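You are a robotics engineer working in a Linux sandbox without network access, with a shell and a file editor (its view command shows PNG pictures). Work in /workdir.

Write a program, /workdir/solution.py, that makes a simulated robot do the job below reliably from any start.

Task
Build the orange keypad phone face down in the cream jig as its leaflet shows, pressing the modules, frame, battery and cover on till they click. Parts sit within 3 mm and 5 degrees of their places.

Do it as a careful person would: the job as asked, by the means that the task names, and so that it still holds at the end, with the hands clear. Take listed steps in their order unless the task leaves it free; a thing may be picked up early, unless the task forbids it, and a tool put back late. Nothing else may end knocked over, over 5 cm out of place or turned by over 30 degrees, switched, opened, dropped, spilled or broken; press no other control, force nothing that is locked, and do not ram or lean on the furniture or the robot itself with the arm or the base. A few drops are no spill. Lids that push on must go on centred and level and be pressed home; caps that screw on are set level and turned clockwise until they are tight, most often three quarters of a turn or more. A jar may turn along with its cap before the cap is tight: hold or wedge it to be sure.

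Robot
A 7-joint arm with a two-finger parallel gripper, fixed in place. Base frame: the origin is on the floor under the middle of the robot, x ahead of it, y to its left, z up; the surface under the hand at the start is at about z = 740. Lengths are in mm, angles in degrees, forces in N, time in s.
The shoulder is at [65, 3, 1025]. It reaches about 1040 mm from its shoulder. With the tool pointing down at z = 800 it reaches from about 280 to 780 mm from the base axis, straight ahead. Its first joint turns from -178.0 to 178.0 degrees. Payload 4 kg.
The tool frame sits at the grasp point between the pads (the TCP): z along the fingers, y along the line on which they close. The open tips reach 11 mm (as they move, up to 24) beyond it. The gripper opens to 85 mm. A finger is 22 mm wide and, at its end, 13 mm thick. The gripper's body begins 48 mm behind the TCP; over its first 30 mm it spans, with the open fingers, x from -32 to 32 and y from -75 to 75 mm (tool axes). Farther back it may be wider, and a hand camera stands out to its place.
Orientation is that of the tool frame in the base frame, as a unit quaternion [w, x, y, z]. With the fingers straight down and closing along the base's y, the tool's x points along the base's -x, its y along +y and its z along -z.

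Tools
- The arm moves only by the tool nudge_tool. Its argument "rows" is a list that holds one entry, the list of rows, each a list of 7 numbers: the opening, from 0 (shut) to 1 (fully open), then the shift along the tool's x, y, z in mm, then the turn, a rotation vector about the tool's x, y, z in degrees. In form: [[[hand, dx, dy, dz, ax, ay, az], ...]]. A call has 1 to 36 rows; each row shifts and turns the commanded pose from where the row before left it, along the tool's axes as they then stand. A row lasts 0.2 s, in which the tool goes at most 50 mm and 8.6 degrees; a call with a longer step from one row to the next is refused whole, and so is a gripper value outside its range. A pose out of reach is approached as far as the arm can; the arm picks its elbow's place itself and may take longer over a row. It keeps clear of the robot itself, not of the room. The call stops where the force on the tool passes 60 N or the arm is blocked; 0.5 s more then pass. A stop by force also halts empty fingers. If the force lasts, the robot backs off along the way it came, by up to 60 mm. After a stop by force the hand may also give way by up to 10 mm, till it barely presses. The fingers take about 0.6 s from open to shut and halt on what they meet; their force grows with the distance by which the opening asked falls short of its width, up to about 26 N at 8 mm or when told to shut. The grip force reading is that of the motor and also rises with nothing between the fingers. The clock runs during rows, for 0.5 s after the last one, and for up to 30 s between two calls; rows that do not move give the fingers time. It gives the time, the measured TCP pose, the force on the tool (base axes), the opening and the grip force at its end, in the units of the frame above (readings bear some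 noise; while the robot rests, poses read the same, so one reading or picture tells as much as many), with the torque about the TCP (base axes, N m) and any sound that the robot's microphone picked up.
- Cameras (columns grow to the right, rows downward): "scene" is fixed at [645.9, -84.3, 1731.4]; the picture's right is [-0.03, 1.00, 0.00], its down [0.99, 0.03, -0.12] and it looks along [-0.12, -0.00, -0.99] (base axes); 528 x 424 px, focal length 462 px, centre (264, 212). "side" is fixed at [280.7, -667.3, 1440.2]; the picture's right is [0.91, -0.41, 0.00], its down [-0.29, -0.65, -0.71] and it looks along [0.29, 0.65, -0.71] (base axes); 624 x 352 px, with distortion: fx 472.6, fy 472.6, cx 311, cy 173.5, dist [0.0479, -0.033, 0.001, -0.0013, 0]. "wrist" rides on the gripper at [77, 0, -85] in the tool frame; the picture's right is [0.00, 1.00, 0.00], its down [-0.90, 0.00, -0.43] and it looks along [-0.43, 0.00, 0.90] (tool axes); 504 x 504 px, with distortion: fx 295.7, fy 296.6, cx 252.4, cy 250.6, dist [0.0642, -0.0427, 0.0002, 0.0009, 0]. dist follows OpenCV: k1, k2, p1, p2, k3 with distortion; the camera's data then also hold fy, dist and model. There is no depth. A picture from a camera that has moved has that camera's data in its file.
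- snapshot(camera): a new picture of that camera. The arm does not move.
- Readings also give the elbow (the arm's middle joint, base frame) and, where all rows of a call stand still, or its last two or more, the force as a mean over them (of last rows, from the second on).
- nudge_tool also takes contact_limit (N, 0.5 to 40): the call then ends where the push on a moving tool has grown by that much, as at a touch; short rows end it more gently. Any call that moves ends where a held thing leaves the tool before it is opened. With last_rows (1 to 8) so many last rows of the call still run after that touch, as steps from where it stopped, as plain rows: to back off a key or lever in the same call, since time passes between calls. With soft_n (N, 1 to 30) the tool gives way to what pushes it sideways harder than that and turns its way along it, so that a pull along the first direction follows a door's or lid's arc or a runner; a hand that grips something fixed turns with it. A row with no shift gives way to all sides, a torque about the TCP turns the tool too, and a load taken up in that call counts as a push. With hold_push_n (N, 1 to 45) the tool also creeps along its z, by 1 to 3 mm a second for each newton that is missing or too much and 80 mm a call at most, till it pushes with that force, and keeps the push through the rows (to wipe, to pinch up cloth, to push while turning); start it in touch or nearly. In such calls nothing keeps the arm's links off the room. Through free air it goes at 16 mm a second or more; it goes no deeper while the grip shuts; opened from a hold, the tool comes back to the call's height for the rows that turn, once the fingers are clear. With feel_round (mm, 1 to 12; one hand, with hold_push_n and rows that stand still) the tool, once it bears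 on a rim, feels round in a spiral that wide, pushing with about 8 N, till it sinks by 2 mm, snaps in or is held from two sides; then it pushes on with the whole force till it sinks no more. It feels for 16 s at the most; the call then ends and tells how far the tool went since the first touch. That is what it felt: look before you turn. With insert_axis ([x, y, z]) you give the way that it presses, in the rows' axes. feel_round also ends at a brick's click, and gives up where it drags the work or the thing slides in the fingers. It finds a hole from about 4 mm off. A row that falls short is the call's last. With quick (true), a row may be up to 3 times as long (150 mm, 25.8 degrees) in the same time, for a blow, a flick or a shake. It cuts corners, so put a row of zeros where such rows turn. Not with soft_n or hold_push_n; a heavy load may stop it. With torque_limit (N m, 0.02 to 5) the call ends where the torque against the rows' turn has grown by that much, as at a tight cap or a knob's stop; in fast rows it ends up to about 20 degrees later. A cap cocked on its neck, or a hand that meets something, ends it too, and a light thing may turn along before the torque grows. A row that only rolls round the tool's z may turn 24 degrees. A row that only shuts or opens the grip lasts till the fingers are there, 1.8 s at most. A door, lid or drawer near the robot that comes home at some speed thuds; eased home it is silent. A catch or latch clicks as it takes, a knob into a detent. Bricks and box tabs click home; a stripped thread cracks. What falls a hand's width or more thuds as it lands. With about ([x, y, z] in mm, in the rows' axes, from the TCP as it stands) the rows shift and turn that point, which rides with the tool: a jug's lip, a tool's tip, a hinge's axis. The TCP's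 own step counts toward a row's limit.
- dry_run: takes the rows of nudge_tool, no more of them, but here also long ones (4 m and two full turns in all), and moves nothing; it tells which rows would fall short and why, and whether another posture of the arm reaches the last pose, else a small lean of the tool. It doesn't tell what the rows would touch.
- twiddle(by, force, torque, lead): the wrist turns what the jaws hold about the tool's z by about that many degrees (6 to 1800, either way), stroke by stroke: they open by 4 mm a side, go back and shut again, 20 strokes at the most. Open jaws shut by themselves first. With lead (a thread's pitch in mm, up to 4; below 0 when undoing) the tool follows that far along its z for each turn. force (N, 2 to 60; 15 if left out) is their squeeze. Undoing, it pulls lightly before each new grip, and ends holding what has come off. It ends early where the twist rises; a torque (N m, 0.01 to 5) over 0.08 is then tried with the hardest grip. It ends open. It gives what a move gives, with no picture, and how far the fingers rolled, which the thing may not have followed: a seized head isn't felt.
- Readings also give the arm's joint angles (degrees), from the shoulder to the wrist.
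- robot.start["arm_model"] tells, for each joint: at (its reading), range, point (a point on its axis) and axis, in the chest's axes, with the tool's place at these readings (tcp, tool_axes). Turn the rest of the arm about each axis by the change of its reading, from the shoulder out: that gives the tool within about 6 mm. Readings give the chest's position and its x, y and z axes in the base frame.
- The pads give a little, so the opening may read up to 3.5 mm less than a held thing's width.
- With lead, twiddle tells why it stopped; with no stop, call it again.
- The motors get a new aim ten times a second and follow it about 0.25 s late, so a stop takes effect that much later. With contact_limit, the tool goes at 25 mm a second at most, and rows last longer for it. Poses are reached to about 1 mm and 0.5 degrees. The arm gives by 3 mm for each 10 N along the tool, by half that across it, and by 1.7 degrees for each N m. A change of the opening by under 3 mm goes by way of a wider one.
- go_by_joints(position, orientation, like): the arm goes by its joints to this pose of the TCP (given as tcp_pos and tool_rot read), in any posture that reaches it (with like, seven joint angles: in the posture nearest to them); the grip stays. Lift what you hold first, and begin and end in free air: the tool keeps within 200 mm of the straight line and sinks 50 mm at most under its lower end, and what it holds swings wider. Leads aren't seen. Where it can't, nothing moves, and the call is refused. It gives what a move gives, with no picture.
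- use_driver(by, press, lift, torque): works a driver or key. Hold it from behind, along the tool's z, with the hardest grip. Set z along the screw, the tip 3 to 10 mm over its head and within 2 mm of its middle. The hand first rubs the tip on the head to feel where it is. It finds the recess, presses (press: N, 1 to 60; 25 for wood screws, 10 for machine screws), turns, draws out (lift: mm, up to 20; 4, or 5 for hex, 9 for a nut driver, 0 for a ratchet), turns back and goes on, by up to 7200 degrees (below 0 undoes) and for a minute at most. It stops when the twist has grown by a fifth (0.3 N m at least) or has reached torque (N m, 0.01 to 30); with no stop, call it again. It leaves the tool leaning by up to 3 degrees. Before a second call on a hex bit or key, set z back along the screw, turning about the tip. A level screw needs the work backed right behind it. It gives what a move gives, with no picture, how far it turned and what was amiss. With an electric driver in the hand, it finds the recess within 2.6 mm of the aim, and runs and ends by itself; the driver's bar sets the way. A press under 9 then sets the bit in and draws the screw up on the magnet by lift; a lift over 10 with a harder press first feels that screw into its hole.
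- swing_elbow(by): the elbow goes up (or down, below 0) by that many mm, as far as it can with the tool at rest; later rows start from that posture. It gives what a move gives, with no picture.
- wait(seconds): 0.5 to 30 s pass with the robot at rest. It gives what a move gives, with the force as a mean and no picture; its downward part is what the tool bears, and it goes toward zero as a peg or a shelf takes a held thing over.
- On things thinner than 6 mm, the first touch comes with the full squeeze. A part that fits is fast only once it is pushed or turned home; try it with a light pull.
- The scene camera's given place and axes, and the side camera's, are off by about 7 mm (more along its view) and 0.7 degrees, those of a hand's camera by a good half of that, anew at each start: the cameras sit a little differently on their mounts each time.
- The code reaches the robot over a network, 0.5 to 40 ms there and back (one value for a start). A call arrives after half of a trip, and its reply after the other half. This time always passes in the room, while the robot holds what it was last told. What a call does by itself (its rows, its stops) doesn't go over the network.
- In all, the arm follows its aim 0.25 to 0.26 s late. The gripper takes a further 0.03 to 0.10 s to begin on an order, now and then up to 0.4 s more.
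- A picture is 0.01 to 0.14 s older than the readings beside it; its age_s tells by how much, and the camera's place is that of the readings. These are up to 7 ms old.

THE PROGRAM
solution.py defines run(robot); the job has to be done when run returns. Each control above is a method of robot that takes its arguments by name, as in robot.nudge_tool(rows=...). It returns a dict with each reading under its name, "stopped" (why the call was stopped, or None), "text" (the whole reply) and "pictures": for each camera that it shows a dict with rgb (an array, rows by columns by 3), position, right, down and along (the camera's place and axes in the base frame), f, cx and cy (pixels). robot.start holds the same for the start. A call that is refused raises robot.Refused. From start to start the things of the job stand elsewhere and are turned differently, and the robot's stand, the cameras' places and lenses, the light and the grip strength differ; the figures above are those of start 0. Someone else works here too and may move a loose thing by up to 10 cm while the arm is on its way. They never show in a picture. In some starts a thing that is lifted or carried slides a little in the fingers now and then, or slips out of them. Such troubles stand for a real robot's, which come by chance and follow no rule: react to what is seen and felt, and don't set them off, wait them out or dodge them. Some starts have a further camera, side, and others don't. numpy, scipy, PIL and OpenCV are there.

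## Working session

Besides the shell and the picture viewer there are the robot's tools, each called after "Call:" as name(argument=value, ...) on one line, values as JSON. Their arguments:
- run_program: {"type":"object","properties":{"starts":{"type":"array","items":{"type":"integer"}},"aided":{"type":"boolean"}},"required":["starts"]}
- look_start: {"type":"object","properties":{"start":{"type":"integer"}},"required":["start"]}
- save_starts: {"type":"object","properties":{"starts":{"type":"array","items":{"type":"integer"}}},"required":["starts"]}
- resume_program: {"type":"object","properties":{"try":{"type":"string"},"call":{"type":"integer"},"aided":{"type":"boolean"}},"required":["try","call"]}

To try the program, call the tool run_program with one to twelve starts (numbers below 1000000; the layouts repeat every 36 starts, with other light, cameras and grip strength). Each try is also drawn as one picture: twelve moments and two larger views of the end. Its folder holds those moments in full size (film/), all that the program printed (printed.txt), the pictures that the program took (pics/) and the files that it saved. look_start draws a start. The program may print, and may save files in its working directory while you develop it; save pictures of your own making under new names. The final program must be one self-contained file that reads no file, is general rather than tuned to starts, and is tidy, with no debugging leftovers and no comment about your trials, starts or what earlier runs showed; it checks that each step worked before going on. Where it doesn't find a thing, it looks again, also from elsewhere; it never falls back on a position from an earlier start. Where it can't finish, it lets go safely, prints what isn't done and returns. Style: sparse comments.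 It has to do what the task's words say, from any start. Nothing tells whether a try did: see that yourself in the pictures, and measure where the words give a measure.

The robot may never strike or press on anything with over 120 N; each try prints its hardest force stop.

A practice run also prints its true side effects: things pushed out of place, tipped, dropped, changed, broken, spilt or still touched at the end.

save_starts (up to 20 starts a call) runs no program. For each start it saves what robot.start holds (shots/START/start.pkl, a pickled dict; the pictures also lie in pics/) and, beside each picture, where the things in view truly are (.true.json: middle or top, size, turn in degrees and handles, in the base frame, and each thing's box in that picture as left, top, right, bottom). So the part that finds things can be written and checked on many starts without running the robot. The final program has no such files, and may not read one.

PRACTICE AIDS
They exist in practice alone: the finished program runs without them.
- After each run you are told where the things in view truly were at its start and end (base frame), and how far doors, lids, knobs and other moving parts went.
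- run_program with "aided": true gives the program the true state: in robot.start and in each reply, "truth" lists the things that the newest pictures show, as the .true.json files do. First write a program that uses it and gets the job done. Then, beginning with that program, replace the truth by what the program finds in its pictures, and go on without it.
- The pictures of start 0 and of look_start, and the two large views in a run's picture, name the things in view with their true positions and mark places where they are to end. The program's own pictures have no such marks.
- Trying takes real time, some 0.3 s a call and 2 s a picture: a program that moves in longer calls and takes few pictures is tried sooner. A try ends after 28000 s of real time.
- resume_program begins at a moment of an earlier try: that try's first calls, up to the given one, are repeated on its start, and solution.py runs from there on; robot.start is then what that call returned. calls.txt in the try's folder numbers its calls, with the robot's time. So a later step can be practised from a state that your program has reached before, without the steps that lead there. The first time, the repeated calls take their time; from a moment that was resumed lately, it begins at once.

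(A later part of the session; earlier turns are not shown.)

```bash
cd /workdir && cat src/b_shapes.py src/d_arm.py src/z_dev.py
```

```text
# ---------------------------------------------------------------- what the things look like

COLOURS = {
    "orange": (222, 120, 52), "gold": (195, 155, 65), "blue": (68, 98, 145), "green": (76, 112, 92),
    "white": (205, 198, 185), "cream": (215, 203, 178), "silver": (180, 176, 170), "grey": (135, 131, 125),
    "smoke": (80, 76, 73), "dark": (58, 55, 52), "metal": None, "gloss": None, "hole": None,
}


class Face:
    """A level rounded rectangle, with a wall that runs down from its edge."""

    def __init__(self, colour, x, y, z, w, h=None, r=0.0, wall=0.0, sharp=True):
        self.colour, self.x, self.y, self.z, self.wall, self.sharp = colour, x, y, z, wall, sharp
        self.w, self.h, self.r = (w, w, w / 2) if h is None else (w, h, r)

    def distance(self, xy):
        q = np.abs(xy - (self.x, self.y)) - (self.w / 2 - self.r, self.h / 2 - self.r)
        return np.linalg.norm(np.maximum(q, 0), axis=-1) + np.minimum(q.max(-1), 0) - self.r

    def outline(self, step):
        a, b = self.w / 2 - self.r, self.h / 2 - self.r
        trim = 0.0 if self.r else 0.6
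        points, normals = [], []
        for k, (along, out) in enumerate([(b, a), (a, b), (b, a), (a, b)]):
            n = np.array([math.cos(k * math.pi / 2), math.sin(k * math.pi / 2)])
            t = np.array([-n[1], n[0]])
            count = round(2 * (along - trim) / step)
            for s in (np.arange(count) + 0.5) / max(count, 1):
                points.append(n * (out + self.r) + t * (along - trim) * (2 * s - 1))
                normals.append(n)
            count = round(self.r * math.pi / 2 / step) if self.r > 1.4 else 0
            for s in (np.arange(count) + 0.5) / max(count, 1) * math.pi / 2:
                m = n * math.cos(s) + t * math.sin(s)
                points.append(n * out + t * along + m * self.r)
                normals.append(m)
        return np.array(points) + (self.x, self.y), np.array(normals)


class Shape:
    """Faces in painting order, the first one being the outline, and the edge points that they give."""

    def __init__(self, height, period, *faces):
        self.height, self.period, self.faces = height, period, faces
        self.w, self.h, self.top, self.distance = faces[0].w, faces[0].h, faces[0].z, faces[0].distance
        self.corners = np.array([(x * self.w / 2, y * self.h / 2, z) for x in (-1, 1) for y in (-1, 1) for z in (0, height)])
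        self.grid = np.array([(x * self.w, y * self.h, 0) for x in np.linspace(-0.5, 0.5, 5) for y in np.linspace(-0.5, 0.5, 11)])
        self.small, self.long = self.h < 30, self.h > 100
        rows = []
        for i, face in enumerate(faces):
            if not face.sharp:
                continue
            step = float(np.clip((face.w + face.h) / 24, 0.8, 2.0))
            for p, n in zip(*face.outline(step)):
                if any(f.distance(p) < 0.3 for f in faces[i + 1:]):
                    continue
                beside = [f.colour for f in faces[:i] if f.distance(p + 0.7 * n) < 0]
                inner, outer = COLOURS[face.colour], COLOURS[beside[-1]] if beside else None
                change = np.subtract(outer, inner) if inner and outer else np.zeros(3)
                side = -1 if face.colour == "hole" else 1
                rows.append([*p, face.z, *(side * n), 0, *(side * change / (np.linalg.norm(change) + 1e-9)), face.wall, i])
        rows = np.array(rows)
        self.points, self.normals, self.changes = rows[:, :3], rows[:, 3:6], rows[:, 6:9]
        self.walls, self.owner = rows[:, 9], rows[:, 10].astype(int)

        xy = np.dstack(np.meshgrid(np.linspace(-0.5, 0.5, 41) * self.w, np.linspace(-0.5, 0.5, 41) * self.h)).reshape(-1, 2)
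        index = self.paint(xy)
        plain = np.min([np.abs(face.distance(xy)) for face in faces], axis=0) > 0.6
        plain &= (index >= 0) & np.array([COLOURS[face.colour] is not None for face in faces])[index]
        self.spots = np.c_[xy, np.array([face.z for face in faces])[index]][plain]
        self.spot_colours = np.array([face.colour for face in faces])[index[plain]]

    def paint(self, xy):
        """Index of the face that shows at each place, -1 outside."""
        index = np.full(xy.shape[:-1], -1)
        for i, face in enumerate(self.faces):
            index[face.distance(xy) < 0] = i
        return index


SHAPES = {
    "jig": Shape(
        8, 360, Face("cream", 0, 0, 7.2, 96, 176, 5, wall=7),
        *[Face("metal", x, y, 8.3, 7) for x in (-41, 41) for y in (-80.5, 80.5)],
        Face("grey", 0, -77.5, 8, 64, 5, sharp=False)),
    "housing": Shape(
        10, 360, Face("orange", 0, 0, 4.5, 56, 128, 7, wall=0.5),
        Face("hole", 0, -32.2, 1.9, 37.5, 47.3, wall=0.8), Face("gloss", 0, 22.45, 2.1, 33.7, 38.7)),
    "keypad": Shape(
        6, 360, Face("white", 0, 0, 6, 40, 50, 1.5, wall=0.6),
        *[Face("dark", x, y, 6.1, 4.6) for x in (-11.8, 0, 11.8) for y in (3.2, -4.2, -11.6, -19)],
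        Face("dark", -13.3, 15, 6.1, 4.6), Face("dark", 13.3, 15, 6.1, 4.6),
        Face("dark", 0, 15.2, 6.1, 13.3), Face("white", 0, 15.2, 6.1, 10.5)),
    "display": Shape(
        4, 360, Face("silver", 0, 0, 4.1, 40, 46, wall=4), Face("metal", 0, 13.3, 4.1, 27.7, 8.5),
        Face("gold", 0, -14.1, 4.1, 17.4, 17.6), Face("dark", 0, -5.5, 4.1, 16, 4)),
    "earpiece": Shape(
        4, 180, Face("blue", 0, 0, 4, 15.8, 7.8, 1, wall=4),
        Face("gold", -4.5, 0, 4.2, 2.9, 4), Face("gold", 4.5, 0, 4.2, 2.9, 4)),
    "board": Shape(
        3, 360, Face("green", 0, 0, 1.2, 50.6, 117.8, 1.5, wall=1.2),
        Face("metal", 0, -6.9, 2.3, 27.8, 17.8), *[Face("metal", x, -30.4, 2.3, 14.8, 16.8) for x in (-9.5, 9.5)],
        Face("hole", -22.6, -3.8, 1.2, 3.1), Face("hole", 22.6, 54, 1.2, 3.1),
        Face("dark", 0, 26.6, 2.6, 28.4), Face("green", 0, 26.6, 2.4, 24.6),
        Face("dark", -10.5, 50.1, 2.6, 15.4, 15.4, 1.5), Face("green", -10.5, 50.1, 2.4, 12.6, 12.6),
        Face("white", 10.5, 50.1, 2.6, 17.8), Face("green", 10.5, 50.1, 2.4, 14.6),
        Face("dark", 0, -52.8, 2.6, 21.4, 10.4, 1.5), Face("green", 0, -52.8, 2.4, 18.5, 7.5)),
    "speaker": Shape(7, 0, Face("dark", 0, 0, 4.4, 23.4, wall=5.5), Face("metal", 0, 0, 6.6, 9.1)),
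    "buzzer": Shape(5, 180, Face("gold", 0, 0, 4.1, 18.2, 6.6, 1, wall=3), Face("dark", 0, 0, 5.1, 7.1, 7.5)),
    "camera": Shape(8, 90, Face("dark", 0, 0, 5.6, 11.7, 11.7, 1, wall=5.5), Face("gloss", 0, 0, 8.1, 4.6)),
    "lamp": Shape(8, 0, Face("white", 0, 0, 7.8, 13.3), Face("gold", 0, 0, 8.2, 4.7)),
    "frame": Shape(
        14, 360, Face("smoke", 0, 0, 12.2, 56, 128, 7, wall=12),
        Face("hole", 0, -17.9, 12.2, 41, 57.2), Face("hole", 0, 50, 12.2, 37.6, 18),
        *[Face("gold", x, 13, 12.3, 2.6, 3.7) for x in (-14, -10, -6)],
        *[Face("grey", 0, y, 12.2, 18, 1.3) for y in (20.5, 24, 27.5, 31)]),
    "battery": Shape(
        9, 360, Face("white", 0, 0, 9, 39.8, 55.3, 1.5), Face("blue", 0, 8.6, 9.2, 38.6, 12.1),
        *[Face("gold", x, 25.7, 9.2, 2.6, 3.7) for x in (-14, -10, -6)],
        Face("grey", 0, -16.5, 9, 23, 8, sharp=False)),
    "cover": Shape(
        4, 360, Face("orange", 0, 0, 3.8, 56, 128, 7, wall=4),
        Face("hole", -10.5, 50, 3.8, 9, wall=1), Face("hole", 10.5, 50, 3.8, 12.5, wall=1),
        *[Face("dark", 0, y, 3.8, 18, 1.3) for y in (20.5, 24, 27.5, 31)]),
}
UNDERSIDE = Shape(
    12.2, 360, Face("smoke", 0, 0, 12.2, 56, 128, 7, wall=12),
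    Face("hole", 0, 17.9, 1, 41, 57.2), Face("hole", 0, -50, 1, 37.6, 18),
    *[Face("smoke", 0, y, 7.2, 42, 4) for y in (-10.1, 45.6)])
FLIP = pose(z=12.2, rx=180)
# How parts look when they lie upside down, and on their sides.
UPSET = {
    "frame": [UNDERSIDE],
    "earpiece": [Shape(4, 180, Face("blue", 0, 0, 4, 15.8, 7.8, 1, wall=4)),
                 Shape(8, 180, Face("blue", 0, 0, 8, 15.8, 4, wall=8))],
    "speaker": [Shape(7, 0, Face("dark", 0, 0, 6.8, 23.6, wall=4.5)),
                Shape(24, 180, Face("dark", 0, 0, 17, 23.4, 5, wall=8))],
    "buzzer": [Shape(5, 180, Face("gold", 0, 0, 5, 18.2, 6.8, 1, wall=4)),
               Shape(7, 180, Face("gold", 0, 0, 7, 18.2, 4.3, wall=7), Face("dark", 0, 0, 7, 7.1, 4.5, sharp=False))],
    "camera": [Shape(8, 90, Face("dark", 0, 0, 8, 11.8, 11.8, 1, wall=5.5)),
               Shape(12, 180, Face("dark", 0, 0, 12, 11.8, 5.6, wall=12))],
    "lamp": [Shape(8, 0, Face("silver", 0, 0, 8, 13.6, wall=7)),
             Shape(14, 180, Face("silver", 0, 0, 10, 13.6, 7.8, wall=5))],
}


# ---------------------------------------------------------------- the arm

DOWNWARD = pose(rx=180)
STILL = (0, 0, 0, 0, 0, 0)
JIGGLE = [(0, 0, -0.3, 0, 0, 0), (0, 0, 0.3, 0, 0, 0)]
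SHOULDER, ARM_LENGTH, WRIST_LENGTH = np.array([60, 0, 1025]), 720, 310


class Mishap(Exception):
    """A step went wrong and may be tried again."""


class Unfinished(Exception):
    """The job cannot go on."""


def heading_of(tool):
    return yaw_of(tool @ DOWNWARD)


def azimuth(point):
    return math.degrees(math.atan2(point[1] - SHOULDER[1], point[0] - SHOULDER[0]))


def overreach(tool):
    return max(0.0, np.linalg.norm(apply(tool, (0, 0, -WRIST_LENGTH)) - SHOULDER) - ARM_LENGTH)


def strain(tool):
    return overreach(tool) + max(0.0, abs(heading_of(tool) - azimuth(tool[:3, 3])) - 125) / 4


def vantage(point, height, heading, ahead, aside=0.0):
    """A tool pose that has the camera over a point, leaning towards the robot where reach demands it."""
    tool = pose(*point, rz=heading) @ pose(ahead, aside, height) @ DOWNWARD @ pose(*-CAMERA[:3, 3])
    pivot = pose(*point, rz=azimuth(point))
    for _ in range(25):
        if overreach(tool):
            tool = pivot @ pose(ry=-1) @ inv(pivot) @ tool
    return tool


def between(A, B, share):
    """A tool pose on the way from A to B. The wrist turns the way round that its range allows."""
    ends = np.array([[*T[:3, 3], *turn_of(T @ DOWNWARD @ pose(rz=-heading_of(T))), heading_of(T)] for T in (A, B)])
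    *leaning, heading = ends[0] + share * (ends[1] - ends[0])
    return pose(*leaning) @ pose(rz=heading) @ DOWNWARD


def hand_for(opening):
    return float(np.interp(opening, [0, 12.5, 24.9, 38.2, 51.2, 64.7, 85.4], [0, 0.15, 0.3, 0.45, 0.6, 0.75, 1]))


class Arm:
    """Keeps track of the commanded pose (aim), which the rows add to, beside the measured one."""

    def __init__(self, robot):
        self.robot, self.hand, self.snaps = robot, 1.0, 0
        self.read(robot.start)
        self.aim = self.pose.copy()

    def read(self, reply):
        w, x, y, z = reply["tool_rot"]
        self.pose = pose(*reply["tcp_pos"])
        self.pose[:3, :3] = Rotation.from_quat([x, y, z, w]).as_matrix()
        self.reply, self.opening, self.stopped = reply, reply["width"], reply.get("stopped")
        self.force = np.array(reply.get("mean force", reply["wrist_force"]))
        heard = reply.get("text", "").partition("heard:")[2].split("\n")[0]
        self.snaps += "snap" in heard or "click" in heard
        note_reply(self, reply)  #D

    def face_forward(self):
        """Takes up a plain posture, with the camera on the far side of the hand."""
        self.read(self.robot.go_by_joints(position=[450, 40, 990], orientation=[0, 1, 0, 0], like=[5, 15, 0, 85, 0, 80, -5]))
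        self.aim = self.pose.copy()

    def miss(self, target):
        return float(np.linalg.norm(self.pose[:3, 3] - target[:3, 3]))

    def nudge(self, steps, **options):
        for first in range(0, len(steps), 36):
            rows = [[self.hand, *map(float, step)] for step in steps[first:first + 36]]
            self.read(self.robot.nudge_tool(rows=[rows], **options))
            for row in rows:
                self.aim = self.aim @ pose(*row[1:])
            astray = self.miss(self.aim) > 8
            if self.stopped or astray or "hold_push_n" in options:
                self.aim = self.pose.copy()
            if self.stopped or astray:
                return

    def steps(self, start, target, pace=35):
        """Rows along a straight line that start and end gently."""
        turn = 2 * np.linalg.norm(turn_of(inv(start) @ between(start, target, 0.5)))
        length = max(np.linalg.norm(target[:3, 3] - start[:3, 3]), 4.6 * turn, 1e-6)
        steps, done, stride, here = [], 0.0, 2.0, start
        while done < length - 1e-9:
            stride = min(pace, 2.5 * stride, 0.5 * (length - done) + 0.4, length - done)
            done += stride
            there = between(start, target, done / length)
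            step, here = inv(here) @ there, there
            steps.append((*step[:3, 3], *turn_of(step)))
        return steps

    def move(self, *targets, pace=35, **options):
        starts = (self.aim, *targets)
        self.nudge([s for a, b in zip(starts, targets) for s in self.steps(a, b, pace)], **options)
        if self.stopped:
            raise Mishap(f"the arm stopped: {self.stopped}")

    def withdraw(self, distance):
        """Backs away along the fingers, slowly at first."""
        self.move(self.aim @ pose(z=-4), soft_n=30, pace=2)
        self.move(self.aim @ pose(z=4 - distance), pace=8)

    def settle(self, target, tolerance, tries=40):
        """Small moves land a little differently each time: repeat them till one lands close enough."""
        def near(k):
            return np.linalg.norm(apply(inv(target), self.pose[:3, 3]) / tolerance) < 1 + (1.2 * k / tries) ** 3

        for k in range(tries):
            if near(k):
                self.nudge([STILL], soft_n=30)
                if near(k):
                    return
            self.aim[:3, 3] += (self.pose[:3, 3] - self.aim[:3, 3]) / min(k + 2, 6)
            if k < 2:
                self.aim[:3, :3] = between(self.aim, self.pose, 0.7)[:3, :3]
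            self.nudge(self.steps(self.aim, target) + JIGGLE)
            if self.stopped:
                raise Mishap(f"the arm stopped: {self.stopped}")
            if np.linalg.norm(self.force) > 3:
                self.ease()
                return

    def sound(self, depth, rise):
        """Sinks slowly, by depth or till it touches something, and then rises a little."""
        self.nudge(self.steps(self.aim, shifted(self.aim, dz=-depth), pace=0.5), contact_limit=1.5)
        note("  sound", self.stopped is not None, self.force, self.pose[2, 3])  #D
        touched = bool(self.stopped)
        self.move(shifted(self.aim, dz=rise), soft_n=30)
        return touched

    def set_opening(self, *openings, bearing=False):
        """Goes through the openings one by one, so that the pads meet and leave a part slowly."""
        self.hand = hand_for(openings[-1])
        rows = [[hand_for(opening), *STILL] for opening in openings for _ in range(2 + 2 * bearing)]
        self.read(self.robot.nudge_tool(rows=[rows], **{"hold_push_n": 1.5} if bearing else {"soft_n": 30}))
        if bearing:
            self.aim = self.pose.copy()

    def push(self, force, calls=3, **options):
        """Creeps along the fingers till they push with that force."""
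        for _ in range(calls):
            self.nudge([STILL] * 6, hold_push_n=force, **options)
            if -self.force @ self.pose[:3, 2] > 0.7 * force:
                return True
        return False

    def ease(self):
        self.nudge([STILL] * 10, hold_push_n=1)
        self.move(self.aim @ pose(z=-0.5), soft_n=30)

    @property
    def tips(self):
        """Height of the fingertips."""
        return self.pose[2, 3] + self.pose[2, 2] * tip_reach(self.opening)


import pickle, builtins
np.set_printoptions(precision=2, suppress=True, linewidth=200)
_D = {"n": 0, "calls": 0, "clock": 0, "truth": None}
_KNOWN = {'clock','tcp_pos','tool_rot','wrist_force','mean force','torque','width','grasp_force','joint angles','elbow',"joints allow a turn about the tool's z of",'chest position','chest axes'}
def S(T): return '(%.2f %.2f %.2f | %.1f %.1f %.2f)' % (*T[:3, 3], *turn_of(pose(rz=-yaw_of(T)) @ T)[:2], yaw_of(T))
def note(*a):
    with open("log.txt", "a") as f: builtins.print("%4d p%03d" % (_D["calls"], _D["n"]), *a, file=f)
def print(*a):
    note("PRINT", *a); builtins.print(*a)
def note_reply(arm, reply):
    _D["calls"] += reply.get("clock", 0) > 0
    extra = [l for l in reply.get("text", "").split("\n") if l.split(":")[0] not in _KNOWN]
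    if extra and _D["calls"]: note("    !", extra, reply.get("stopped"), arm.pose[:3, 3], arm.opening)
def note_picture(bench, reply):
    picture = reply['pictures']['wrist']
    _D["n"] += 1; _D["calls"] += 1
    pickle.dump({"pictures": {"wrist": picture}, "arm": {"tcp_pos": bench.arm.pose[:3, 3], "width": bench.arm.opening}, "place": bench.mount.place, "truth": reply.get("truth")}, open("%03d.pkl" % _D["n"], "wb"))
```

```bash
cd /workdir && cat src/c_view.py src/c_w_search.py; cat x10.py x12.py; cat rec2.py; cat t11.py
```

```text
# ---------------------------------------------------------------- wrist pictures

CAMERA = np.array([[0, -0.9028, -0.43, 77], [1, 0, 0, 0], [0, -0.43, 0.9028, -85], [0, 0, 0, 1]])


def tip_reach(opening):
    """How far the fingertips reach beyond the TCP."""
    return float(np.interp(opening, [0, 12.5, 25, 38, 51, 58, 65, 75, 85.4],
                           [23.9, 24.2, 23.8, 22.7, 20.8, 19.5, 17.7, 14.7, 10.7]))


class Mount:
    """Where the camera really sits on the tool."""

    def __init__(self):
        self.place = CAMERA


class View:
    def __init__(self, picture, tcp, opening, mount):
        u, _, vt = np.linalg.svd(np.array([picture["right"], picture["down"], picture["along"]]).T)
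        self.tool = pose(*tcp)
        self.tool[:3, :3] = u @ vt @ CAMERA[:3, :3].T
        self.opening, self.mount = opening, mount
        self.focal = np.array([picture["f"], picture.get("fy", picture["f"])])
        self.centre = np.array([picture["cx"], picture["cy"]]) - 0.5
        self.dist = picture.get("dist", np.zeros(5))
        self.image = cv2.GaussianBlur(np.asarray(picture["rgb"], np.float32), (0, 0), 0.7)
        self.gain = float(np.median(self.image[:len(self.image) // 2])) / 120

    @property
    def camera(self):
        return self.tool @ self.mount.place

    def project(self, points):
        q = apply(inv(self.camera), points)
        depth = np.maximum(q[..., 2], 1e-3)
        x, y = np.clip(q[..., 0] / depth, -1.3, 1.3), np.clip(q[..., 1] / depth, -1.3, 1.3)
        k1, k2, p1, p2 = self.dist[:4]
        r = x * x + y * y
        g = 1 + r * (k1 + r * k2)
        return np.stack([x * g + 2 * p1 * x * y + p2 * (r + 2 * x * x),
                         y * g + 2 * p2 * x * y + p1 * (r + 2 * y * y)], -1) * self.focal + self.centre

    def sees(self, points, margin=1.0):
        """Which points lie in the picture and not behind the hand."""
        uv = self.project(points)
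        rows, cols = self.image.shape[:2]
        seen = (uv[..., 0] > 4) & (uv[..., 0] < cols - 5) & (uv[..., 1] > 4) & (uv[..., 1] < rows * 0.86)
        eye = self.mount.place[:3, 3]
        ray = apply(inv(self.tool), points) - eye
        half, tip = self.opening / 2, tip_reach(self.opening)
        for x in (11, 4, -4, -11):
            s = (x + margin * np.sign(x) - eye[0]) / np.minimum(ray[..., 0], -1e-6)
            y, rise = np.abs(eye[1] + s * ray[..., 1]), tip - eye[2] - s * ray[..., 2]
            seen &= ~((s < 1) & (rise > -margin) & (y > half - margin) & (y < half + 9 + margin + 1.2 * np.maximum(rise, 0)))
        return seen

    def sample(self, uv):
        uv = uv.astype(np.float32)
        return cv2.remap(self.image, uv[..., 0], uv[..., 1], cv2.INTER_CUBIC, borderMode=cv2.BORDER_REPLICATE)


class Edges:
    """The edges that a view shows next to those of a shape at a given pose."""

    def __init__(self, view, shape, T, reach, covered=None):
        eye = apply(inv(T), view.camera[:3, 3])
        points = shape.points.copy()
        facing = np.einsum("ij,ij->i", eye - points, shape.normals) > 0
        points[facing, 2] -= shape.walls[facing]
        keep = view.sees(apply(T, points))
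        if covered is not None:
            keep &= ~covered(apply(T, points), view)
        self.view, self.points, self.owner = view, points[keep], shape.owner[keep]
        self.share = keep.mean()
        if not keep.any():
            self.pixels, self.across, self.weight = np.zeros((0, 2)), np.zeros((0, 2)), np.zeros(0)
            return
        normals, changes = shape.normals[keep], shape.changes[keep]
        uv = view.project(apply(T, self.points))
        along = view.project(apply(T, self.points + 0.1 * np.cross([0, 0, 1], normals))) - uv
        along /= np.linalg.norm(along, axis=1, keepdims=True) + 1e-9
        self.across = along[:, ::-1] * (1, -1)
        outward = view.project(apply(T, self.points + 0.1 * normals)) - uv
        self.across *= np.sign(np.einsum("ij,ij->i", outward, self.across))[:, None]

        steps = np.arange(-reach - 1, reach + 1.01, 0.5)
        line = uv[:, None] + steps[None, :, None] * self.across[:, None]
        profile = sum(view.sample(line + k * along[:, None]) for k in (-0.8, 0, 0.8)) / 3
        slope = profile[:, 2:] - profile[:, :-2]
        known = changes.any(axis=1)[:, None]
        strength = np.where(known, np.einsum("ijk,ik->ij", slope, changes), np.linalg.norm(slope, axis=2))
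        before, here, after = strength[:, :-2], strength[:, 1:-1], strength[:, 2:]
        offsets = steps[2:-2] + 0.25 * (before - after) / np.minimum(before - 2 * here + after, -1e-6)
        peak = (here >= before) & (here > after) & (here > 4)
        merit = np.where(peak, np.sqrt(np.abs(here)) * np.exp(-0.5 * (steps[2:-2] / (0.7 * reach)) ** 2), 0)
        best = np.arange(len(uv)), merit.argmax(axis=1)
        self.weight = np.where(peak[best], np.minimum(here[best] / 25, 1), 0)
        self.pixels = uv + np.where(peak[best], offsets[best], 0)[:, None] * self.across

    def misfit(self, T):
        return np.einsum("ij,ij->i", self.view.project(apply(T, self.points)) - self.pixels, self.across)


def solve(misfit, weight, slack, softness, prior=None):
    """Robust Gauss-Newton from zero. slack is each unknown's expected spread about prior."""
    slack = np.asarray(slack, float)
    prior = np.zeros(len(slack)) if prior is None else prior
    x, free = np.zeros(len(slack)), np.flatnonzero(slack)
    r = misfit(x)
    J = np.stack([(misfit(0.01 * np.eye(len(x))[i]) - r) / 0.01 for i in free], axis=1)
    for _ in range(6):
        w = weight / (1 + ((r + J @ x[free]) / softness) ** 2) ** 2
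        normal = J.T @ (J * w[:, None]) + np.diag(slack[free] ** -2)
        x[free] = np.linalg.solve(normal, prior[free] / slack[free] ** 2 - J.T @ (w * r))
    return x


LEVEL = (50, 50, 0, 0, 0, 50)
ANY_HEIGHT = (50, 50, 20, 0, 0, 50)
FREE = (50, 50, 20, 20, 20, 50)


def fit(views, shape, T, slack=LEVEL, reaches=(6, 4, 3, 2, 1.5, 1.5), covered=None):
    """Refines a pose on the pictures' edges. Returns it with the share of edges that agree."""
    slack = np.array(slack, float)
    slack[5] *= shape.period > 0
    lift = pose(z=shape.top)
    start, agree = T, np.zeros(0)
    for reach in reaches:
        found = [Edges(view, shape, T, reach, covered) for view in views]
        weight = np.concatenate([e.weight for e in found])
        if np.count_nonzero(weight) < 12 or max(e.share for e in found) < 0.2:
            return T, 0.0

        def moved(x, T=T):
            return T @ lift @ pose(*x) @ inv(lift)

        def misfit(x):
            return np.concatenate([e.misfit(moved(x)) for e in found])

        back = inv(T @ lift) @ start @ lift
        x = solve(misfit, weight, slack, 0.6 * reach, np.r_[back[:3, 3], turn_of(back)])
        agree = (np.abs(misfit(x)) < 0.8) & (weight > 0)
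        T = moved(x)
    return T, float(agree.mean())


# ---------------------------------------------------------------- searching a picture

def grain(image):
    """Edge direction at each pixel as a doubled angle, of a length that levels off with contrast."""
    level = np.log(image + 25)
    gx, gy = (cv2.Sobel(level, cv2.CV_32F, *order, ksize=3, scale=1 / 8) for order in ((1, 0), (0, 1)))
    xx, yy, xy = (gx * gx).mean(-1), (gy * gy).mean(-1), (gx * gy).mean(-1)
    return cv2.GaussianBlur(np.dstack([xx - yy, 2 * xy]) / (xx + yy + 0.045 ** 2)[..., None], (0, 0), 0.8)


def likeness(rgb, colour, gain):
    """From 0 to 1: how well pixels pass for a named colour."""
    seen, meant = np.log(rgb / gain + 14), np.log(np.array(COLOURS[colour], np.float32) + 14)
    off = seen - meant
    light = off.mean(-1)
    if colour in ("white", "cream"):
        light = 1.5 * np.minimum(light, 0)
    elif colour == "dark":
        light = np.maximum(light, 0)
    tint = off - off.mean(-1, keepdims=True)
    vivid = np.linalg.norm(meant - meant.mean())
    miss = (light / (0.33 + 0.3 * vivid)) ** 2 + (tint ** 2).sum(-1) / (0.13 + 0.25 * vivid) ** 2
    return np.exp(-0.5 * miss).astype(np.float32)


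class Chart:
    """A view redrawn as from straight above, at one height. Rows run along y, columns along x."""

    def __init__(self, view, z, step, centre=None, radius=None):
        eye = view.camera[:3, 3]
        if centre is None:
            centre, radius = eye, 1.1 * (eye[2] - z)
        line = np.linspace(-radius, radius, 41)
        grid = np.dstack([*np.meshgrid(centre[0] + line, centre[1] + line), np.full((41, 41), z)])
        inside = np.vstack([grid[view.sees(grid)], grid[20, 20]])[:, :2]
        self.z, self.step, self.low = z, step, inside.min(0) - radius / 20
        size = tuple(int(n) for n in (inside.max(0) + radius / 20 - self.low) / step + 4)
        fine = max(1, round(step * view.focal[0] / (eye[2] - z)))
        x, y = np.meshgrid(*[a + ((np.arange(n * fine) + 0.5) / fine - 0.5) * step for a, n in zip(self.low, size)])
        grid = np.dstack([x, y, np.full(x.shape, z)])
        self.image = cv2.resize(np.maximum(view.sample(view.project(grid)), 0), size, interpolation=cv2.INTER_AREA)
        self.seen = cv2.erode(view.sees(grid[::fine, ::fine]).astype(np.float32), np.ones((3, 3)))
        self.gain, self.layers = view.gain, {"body": 1}
        self.layers["cos"], self.layers["sin"] = grain(self.image).transpose(2, 0, 1)
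        self.padded, self.spectra = [fft.next_fast_len(n + 24, True) for n in self.seen.shape], {}

    def match(self, kernels):
        """The summed correlation of named layers with their kernels."""
        total = 0
        for name, kernel in kernels.items():
            if name not in self.spectra:
                layer = self.layers[name] if name in self.layers else likeness(self.image, name, self.gain)
                self.spectra[name] = fft.rfft2(np.float32(layer * self.seen), self.padded)
            total = total + self.spectra[name] * np.conj(fft.rfft2(kernel, self.padded))
        result = np.roll(fft.irfft2(total, self.padded), np.array(kernel.shape) // 2, (0, 1))
        return result[:self.seen.shape[0], :self.seen.shape[1]]


@functools.lru_cache(maxsize=None)
def stencil(shape, step, yaw):
    """The grain and the colour masks that a shape would show in a chart."""
    c, s = math.cos(math.radians(yaw)), math.sin(math.radians(yaw))
    half = [int((abs(a) * shape.w + abs(b) * shape.h) / 2 / step) + 4 for a, b in ((c, s), (s, c))]
    x, y = np.meshgrid(*[(np.arange(6 * n + 3) - 3 * n - 1) * step / 3 for n in half])
    index = shape.paint(np.dstack([c * x + s * y, c * y - s * x]))
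    ground = (150, 150, 150) if shape.faces[0].colour in ("green", "smoke") else (110, 110, 110)
    stand_in = {"metal": (200, 200, 200), "gloss": (30, 30, 30), "hole": ground}
    paints = np.float32([COLOURS[f.colour] or stand_in[f.colour] for f in shape.faces] + [ground])

    def shrunk(image):
        return cv2.resize(np.float32(image), (2 * half[0] + 1, 2 * half[1] + 1), interpolation=cv2.INTER_AREA)

    masks = {}
    for colour in {f.colour for f in shape.faces if COLOURS[f.colour]}:
        mask = shrunk(np.isin(index, [i for i, f in enumerate(shape.faces) if f.colour == colour])) ** 3
        masks[colour] = mask / math.sqrt(mask.sum() + 1)
    total = sum(mask.sum() for mask in masks.values())
    edges = grain(cv2.GaussianBlur(shrunk(paints[index]), (0, 0), 0.5))
    edges, body = edges / (edges ** 2).sum(), shrunk(index >= 0)
    return ({"cos": edges[..., 0], "sin": edges[..., 1]}, {k: mask / total for k, mask in masks.items()},
            {"body": body / body.sum()})


def search(chart, shape, yaw, count):
    """The best matches of a shape in a chart, as (score, pose). Among turns that look alike, that nearest to yaw."""
    stride = int(min(30, 270 * chart.step / max(shape.w, shape.h))) or 1
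    spread = shape.period / 2
    best, turn = np.zeros((2, *chart.seen.shape), np.float32)
    for angle in range(round((yaw - spread) / stride), round((yaw + spread) / stride) + 1):
        outline, colour, seen = map(chart.match, stencil(shape, chart.step, angle * stride % 360))
        score = np.clip(outline, 0, 1.1) * colour / np.maximum(seen, 0.6) ** 1.3
        turn[score > best] = angle * stride
        best = np.maximum(best, score)
    found = []
    for _ in range(count):
        row, col = np.unravel_index(best.argmax(), best.shape)
        x, y = chart.low + chart.step * np.array([col, row])
        angle = float(turn[row, col]) if shape.period else yaw
        found.append((float(best[row, col]), pose(x, y, chart.z - shape.top, rz=angle)))
        cv2.circle(best, (int(col), int(row)), int(0.4 * min(shape.w, shape.h) / chart.step) + 2, 0, -1)
    return found


def colour_match(view, shape, T):
    """How well a view shows a shape's colours at a pose, from 0 to 1. A small part has to show that of its body."""
    seen = view.sees(apply(T, shape.spots))
    rgb = np.maximum(view.sample(view.project(apply(T, shape.spots))[None])[0], 0)
    shown = {colour: likeness(rgb[seen & (shape.spot_colours == colour)], colour, view.gain)
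             for colour in set(shape.spot_colours[seen])}
    if shape.faces[0].colour not in shown:
        return 0.0
    match = np.average([spots.mean() for spots in shown.values()], weights=[len(spots) ** 0.5 for spots in shown.values()])
    return float(min(match, 2 * shown[shape.faces[0].colour].mean()) if shape.small else match)


def marks_shown(views, shape, T):
    """The share of the marks within a shape's outline that the views show clearly."""
    found = [Edges(view, shape, T, 2) for view in views]
    marks = np.concatenate([(e.weight * (np.abs(e.misfit(T)) < 1))[e.owner > 0] for e in found])
    return marks.sum() / max(len(marks), 1)


def sightings(view, shape, floor, slack, yaw=0.0, centre=None, count=2):
    """Where a view may show a shape that stands at about the height of floor, as (merit, pose), the best first."""
    step = 1.0 if shape.small else 3.0 if shape.long else 2.0
    chart = Chart(view, floor + shape.top, step, centre, 0.6 * shape.h + 30)
    reach = float(np.clip(1.6 * step * view.focal[0] / (view.camera[2, 3] - chart.z), 4, 10))
    found = []
    for score, T in search(chart, shape, yaw, count):
        if score > 0.1:
            T, agree = fit([view], shape, T, slack, (reach, 0.7 * reach, 4, 3, 2))
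            found.append((math.sqrt(score * agree * colour_match(view, shape, T)), T))
    return sorted(found, key=lambda item: -item[0])


def along_sight(view, shape, T, dz):
    """The pose, higher by dz, that has a shape at the same place in the picture."""
    ray = apply(T, (0, 0, shape.top)) - view.camera[:3, 3]
    return shifted(T, *ray * dz / ray[2])


def best_fit(views, shape, seeds, slack):
    """Fits from each seed, then from knocks to the best fit, so as not to get caught on the wrong edges."""
    def best(starts):
        return max((fit(views, shape, T, slack, (5, 4, 3, 2, 1.5, 1.5)) for T in starts), key=lambda item: item[1])

    T, agree = best(seeds)
    for _ in range(4):
        knocks = [T @ pose(rz=180)] if shape.period == 360 else []
        if slack[2]:
            knocks += [along_sight(view, shape, T, dz) for view in views for dz in (-12, -6, 6, 12)]
        for k in (-1, 1):
            knocks += [T @ pose(3 * k), T @ pose(0, 3 * k)]
            knocks += [T @ pose(z=shape.top, **{axis: (25 if shape.small else 7) * k}) @ pose(z=-shape.top) for axis in ("rx", "ry") if slack[3]]
        other, more = best(knocks)
        if more < agree + 0.01:
            break
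        T, agree = other, more
    return T, agree


def stereo_fit(views, shape, sighted, slack, floors):
    """A pose from (view, pose) sightings. A thing is taken to lie flat on a floor unless another pose fits better."""
    def flat(sighted):
        return [along_sight(view, shape, pose(*seed[:3, 3], rz=yaw_of(seed)), floor - seed[2, 3])
                for floor in floors for view, seed in sighted]

    T, agree = best_fit(views, shape, [seed for _, seed in sighted], slack)
    if shape.small:
        level, less = best_fit(views, shape, flat([(views[0], T), *sighted]), ANY_HEIGHT)
        if less > 0.6 or agree < 0.7:
            T, agree = level, less
    level, less = max((fit(views, shape, seed) for seed in flat([(views[0], T), *sighted])),
                      key=lambda item: item[1] - 0.03 * abs(item[0][2, 3] - T[2, 3]))
    note("  stereo", S(T), round(agree, 2), S(level), round(less, 2))  #D
    alike = abs(T[2, 3] - level[2, 3]) < 1.5 + shape.small and tilt_of(T) < 150 / shape.h
    return (level, less) if less > agree - (0.2 if alike else 0.08) or T[2, 3] < min(floors) - 2 else (T, agree)


def refit(view, shape, T, covered=None):
    """The pose of a level thing that is known to within a millimetre or two."""
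    seeds = [T @ pose(*shift) for shift in ((0, 0), (-1, 0), (1, 0), (0, -1), (0, 1))]
    return max((fit([view], shape, seed, LEVEL, (3, 2, 1.5, 1.5), covered) for seed in seeds),
               key=lambda item: item[1] - 0.08 * gap(item[0], T))


def adjust(mount, poses, edges, softness):
    """Improves the camera's place and the poses of level things together, from edges in several views."""
    place, names = mount.place, list(poses)

    def moved(x):
        mount.place = place @ pose(*x[:6])
        return {name: poses[name] @ pose(*row[:3], rz=row[3]) for name, row in zip(names, x[6:].reshape(-1, 4))}

    def misfit(x):
        now = moved(x)
        return np.concatenate([e.misfit(now[name]) for name, e in edges])

    weight = np.concatenate([e.weight for _, e in edges])
    return moved(solve(misfit, weight, (8, 8, 8, 1, 1, 1) + (20,) * 4 * len(names), softness))
NAMES={'front housing':'housing','rubber keypad':'keypad','display module':'display','earpiece':'earpiece','main board':'board','round loudspeaker':'speaker','camera block':'camera','torch lamp':'lamp','buzzer motor':'buzzer','middle frame':'frame','block battery':'battery','battery cover':'cover'}
_np = note_picture
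def note_picture(bench, reply):
    _np(bench, reply); _D["truth"] = reply.get("truth")
class Dropper(Builder):
    dropped = ()
    def locate(self, name):
        T = super().locate(name)
        if name in self.dropped:
            t = [x for x in _D["truth"] or [] if NAMES.get(x["name"]) == name]
            if t: note("  TRUE", t[0]["centre"], t[0]["yaw"], t[0]["tilt"], t[0]["foot_top_z"])
        return T
    def travel(self, target):
        name = self.held
        if not name or self.phone is None or name in self.dropped: return super().travel(target)
        self.dropped += (name,)
        arm = self.arm
        ends = arm.aim, target
        level = max(self.clear_height(between(*ends, share)) for share in np.linspace(0, 1, 9))
        P = [arm.aim, *[raised(tool, level) for tool in ends], target]
        legs = [arm.steps(a, b, 25) for a, b in zip(P, P[1:])]
        rows = sum(legs, [])
        # by distance along the way
        d = np.cumsum([np.linalg.norm(r[:3]) for r in rows])
        k = int(np.searchsorted(d, self.rng.uniform(0, d[-1] - 8)))
        k = max(0, k - 1)
        h = hand_for(self.grip.width + 3.5)
        rows = [[arm.hand if i < k else h, *map(float, r)] for i, r in enumerate((rows + [STILL] * 4)[:k + 4])][-36:] if k + 4 <= 36 else None
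        if rows is None: return super().travel(target)
        arm.read(self.robot.nudge_tool(rows=[rows])); arm.aim = arm.pose.copy(); arm.hand = 0.0
        arm.read(self.robot.nudge_tool(rows=[[[0.0, 0, 0, -10, 0, 0, 0]] + [[0.0, *STILL]] * 2])); arm.aim = arm.pose.copy()
        note("  DROP", name, k, arm.opening)
        raise Mishap("dropped")
    def fit_part(self, name):
        try:
            super().fit_part(name)
        except Unfinished as why:
            print("FAILED", why)
            if name in ("housing", "board", "frame"): raise
def print(*a):
    note("PRINT", *a)
    if "FAILED" in a or "Stopped" in a[0].__str__() or "built" in a[0].__str__(): builtins.print(*a)
def run(robot):
    b = Dropper(robot)
    b.rng = np.random.default_rng(int(robot.start['pictures']['wrist']['rgb'].sum()))
    try:
        b.build(); print("built")
    except (Mishap, Unfinished, robot.Refused) as why:
        print(f"Stopped: {why}")
    b.stand_clear()
NAMES={'front housing':'housing','rubber keypad':'keypad','display module':'display','earpiece':'earpiece','main board':'board','round loudspeaker':'speaker','camera block':'camera','torch lamp':'lamp','buzzer motor':'buzzer','middle frame':'frame','block battery':'battery','battery cover':'cover'}
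PLAN = dict(housing=3, board=4, frame=2, cover=4)
_np = note_picture
def note_picture(bench, reply):
    _np(bench, reply); _D["truth"] = reply.get("truth")
class Dropped(Exception): pass
class Dropper(Builder):
    left = 0
    def locate(self, name):
        T = super().locate(name)
        t = [x for x in _D["truth"] or [] if NAMES.get(x["name"]) == name]
        if t and name in self.handled: note("  TRUE", t[0]["centre"], t[0]["yaw"], t[0]["tilt"], t[0]["foot_top_z"])
        return T
    def travel(self, target):
        name = self.held
        if not name or self.phone is None or not self.left or not self.grip.final: return super().travel(target)
        arm = self.arm
        ends = arm.aim, target
        level = max(self.clear_height(between(*ends, share)) for share in np.linspace(0, 1, 9))
        P = [arm.aim, *[raised(tool, level) for tool in ends], target]
        rows = sum([arm.steps(a, b, 25) for a, b in zip(P, P[1:])], [])
        d = np.cumsum([np.linalg.norm(r[:3]) for r in rows])
        k = max(0, int(np.searchsorted(d, self.rng.uniform(0.15 * d[-1], d[-1] - 8))) - 1)
        if k + 4 > 36: return super().travel(target)
        h = hand_for(self.grip.width + 3.5)
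        rows = [[arm.hand if i < k else h, *map(float, r)] for i, r in enumerate((rows + [STILL] * 4)[:k + 4])]
        self.left -= 1
        arm.read(self.robot.nudge_tool(rows=[rows])); arm.aim = arm.pose.copy(); arm.hand = 0.0
        arm.read(self.robot.nudge_tool(rows=[[[0.0, 0, 0, -10, 0, 0, 0]] + [[0.0, *STILL]] * 2])); arm.aim = arm.pose.copy()
        note("  DROP", name, k, arm.opening)
        raise Dropped()
    def fit_part(self, name):
        if name not in PLAN: raise Dropped()
        self.left = PLAN[name]
        while True:
            try:
                return super().fit_part(name)
            except Dropped:
                self.let_go()
            except Unfinished as why:
                print("FAILED", why)
                if name in ("housing", "frame"): raise
                raise Dropped()
    def build(self):
        self.arm.face_forward(); self.take_stock(); self.tidy_frame(); self.find_seat()
        for name in PARTS:
            note("==", name)
            try: self.fit_part(name); self.fitted.append(name)
            except Dropped: pass
def print(*a):
    note("PRINT", *a)
    if "FAILED" in a or "Stopped" in a[0].__str__() or "built" in a[0].__str__(): builtins.print(*a)
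def run(robot):
    b = Dropper(robot)
    b.rng = np.random.default_rng(int(robot.start['pictures']['wrist']['rgb'].sum()))
    try:
        b.build(); print("built")
    except (Mishap, Unfinished, robot.Refused) as why:
        print(f"Stopped: {why}")
    b.stand_clear()
import sys,glob,re
# one line per dropped part
for f in sorted(glob.glob(f'runs/{sys.argv[1]}*/log.txt')):
    L=open(f).read().splitlines();sec=[[]]
    for l in L:
        if ' == ' in l: sec.append([])
        sec[-1].append(l)
    for s in sec:
        ev=''
        for l in s:
            if 'DROP' in l: ev+='D'
            elif 'PRINT' in l:
                for k,c in (('left the tool','S'),('missed','m'),('force on','c'),('no longer','n'),('out of reach','r'),('slid in','l'),('slipped out','o'),('not home','h'),('not go in','g'),('caught more','W'),('FAILED',' FAIL'),('dropped',''),('built',''),('Stopped','')):
                    if k in l: ev+=c;break
                else: ev+='?'
            elif ' shove ' in l: ev+='~'
            elif ' down ' in l: ev+='v'
            elif ' cand ' in l and ' == ' in s[0]: ev+='w'
            elif 'located' in l and ' True ' in l: ev+='U'
        t=[l.split('TRUE')[1] for l in s if 'TRUE' in l]
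        if ev not in sys.argv[2].split(',') if len(sys.argv)>2 else 1: print(f.split('/')[1][9:],s[0].split()[-1] if ' == ' in s[0] else 'pre',ev,t[0] if t else '',int(s[-1].split()[0])-int(s[0].split()[0]))
from dev import *
b=Builder.__new__(Builder);b.table=740.;b.tray=pose(550,-250,rz=-91);b.showing=dict(SHAPES);b.fitted=['housing','keypad'];b.handled=set()
trays=list(TRAYS);b.trays={trays[0]:pose(567.3,-136,740,rz=-76.8),trays[1]:pose(608.8,227.6,740,rz=-80.5)}
b.nests={n:shifted(b.trays[s]@p,dz=12) for s,d in TRAYS.items() for n,p in d.items()}
for n,p in dict(earpiece=(-55,40,5),speaker=(-40,-20,0),camera=(0,70,6),lamp=(52,70,0),buzzer=(-55,90,-5)).items(): b.nests[n]=b.trays[trays[0]]@pose(p[0],p[1],12,rz=p[2])
b.where=dict(b.nests);b.where['frame']=shifted(b.nests['frame'],dz=-4.5);b.where['jig']=pose(565,35.3,740,rz=-90);b.phone=shifted(b.where['jig'],dz=8)
for n in PARTS:
    t0=time.time();b.choose_grip(n,True,[]);print(n,round(time.time()-t0,2))
def P(x,y,z,rx,ry,rz): return pose(x,y,z,rz=rz)@pose(rx=rx,ry=ry)
def test(n,T):
    print('==',n,S(T));b.where[n]=T;F=[]
    for k in range(3):
        t0=time.time();F.append(b.choose_grip(n,True,F))
    t1=time.time();W=sorted(b.shoves(n),key=first)
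    print('  t',round(t1-t0,1),round(time.time()-t1,1),'now',round(b.awkwardness(n,T),1))
    for c,tool,sh in W[:2]: print('   shove',round(c,1),S(tool@pose(z=tip_reach(0))@DOWNWARD),sh)
test('housing',P(571,102,744,0,-8.5,-82))
for n in ('housing','keypad','display','earpiece'): b.where[n]=b.phone@PARTS[n].seat
test('board',P(561.85,90.56,747.76,-.6,-16.7,-81.73))
test('board',P(571.2,98.3,745.6,-1.4,-9.1,-80.33))
test('board',pose(725,45,740,rz=-90))
for n in PARTS: b.where[n]=b.phone@PARTS[n].seat
test('cover',P(571,102,744,0,-8.5,-82))
test('cover',P(575,87,753.5,0,-28,-90))
```

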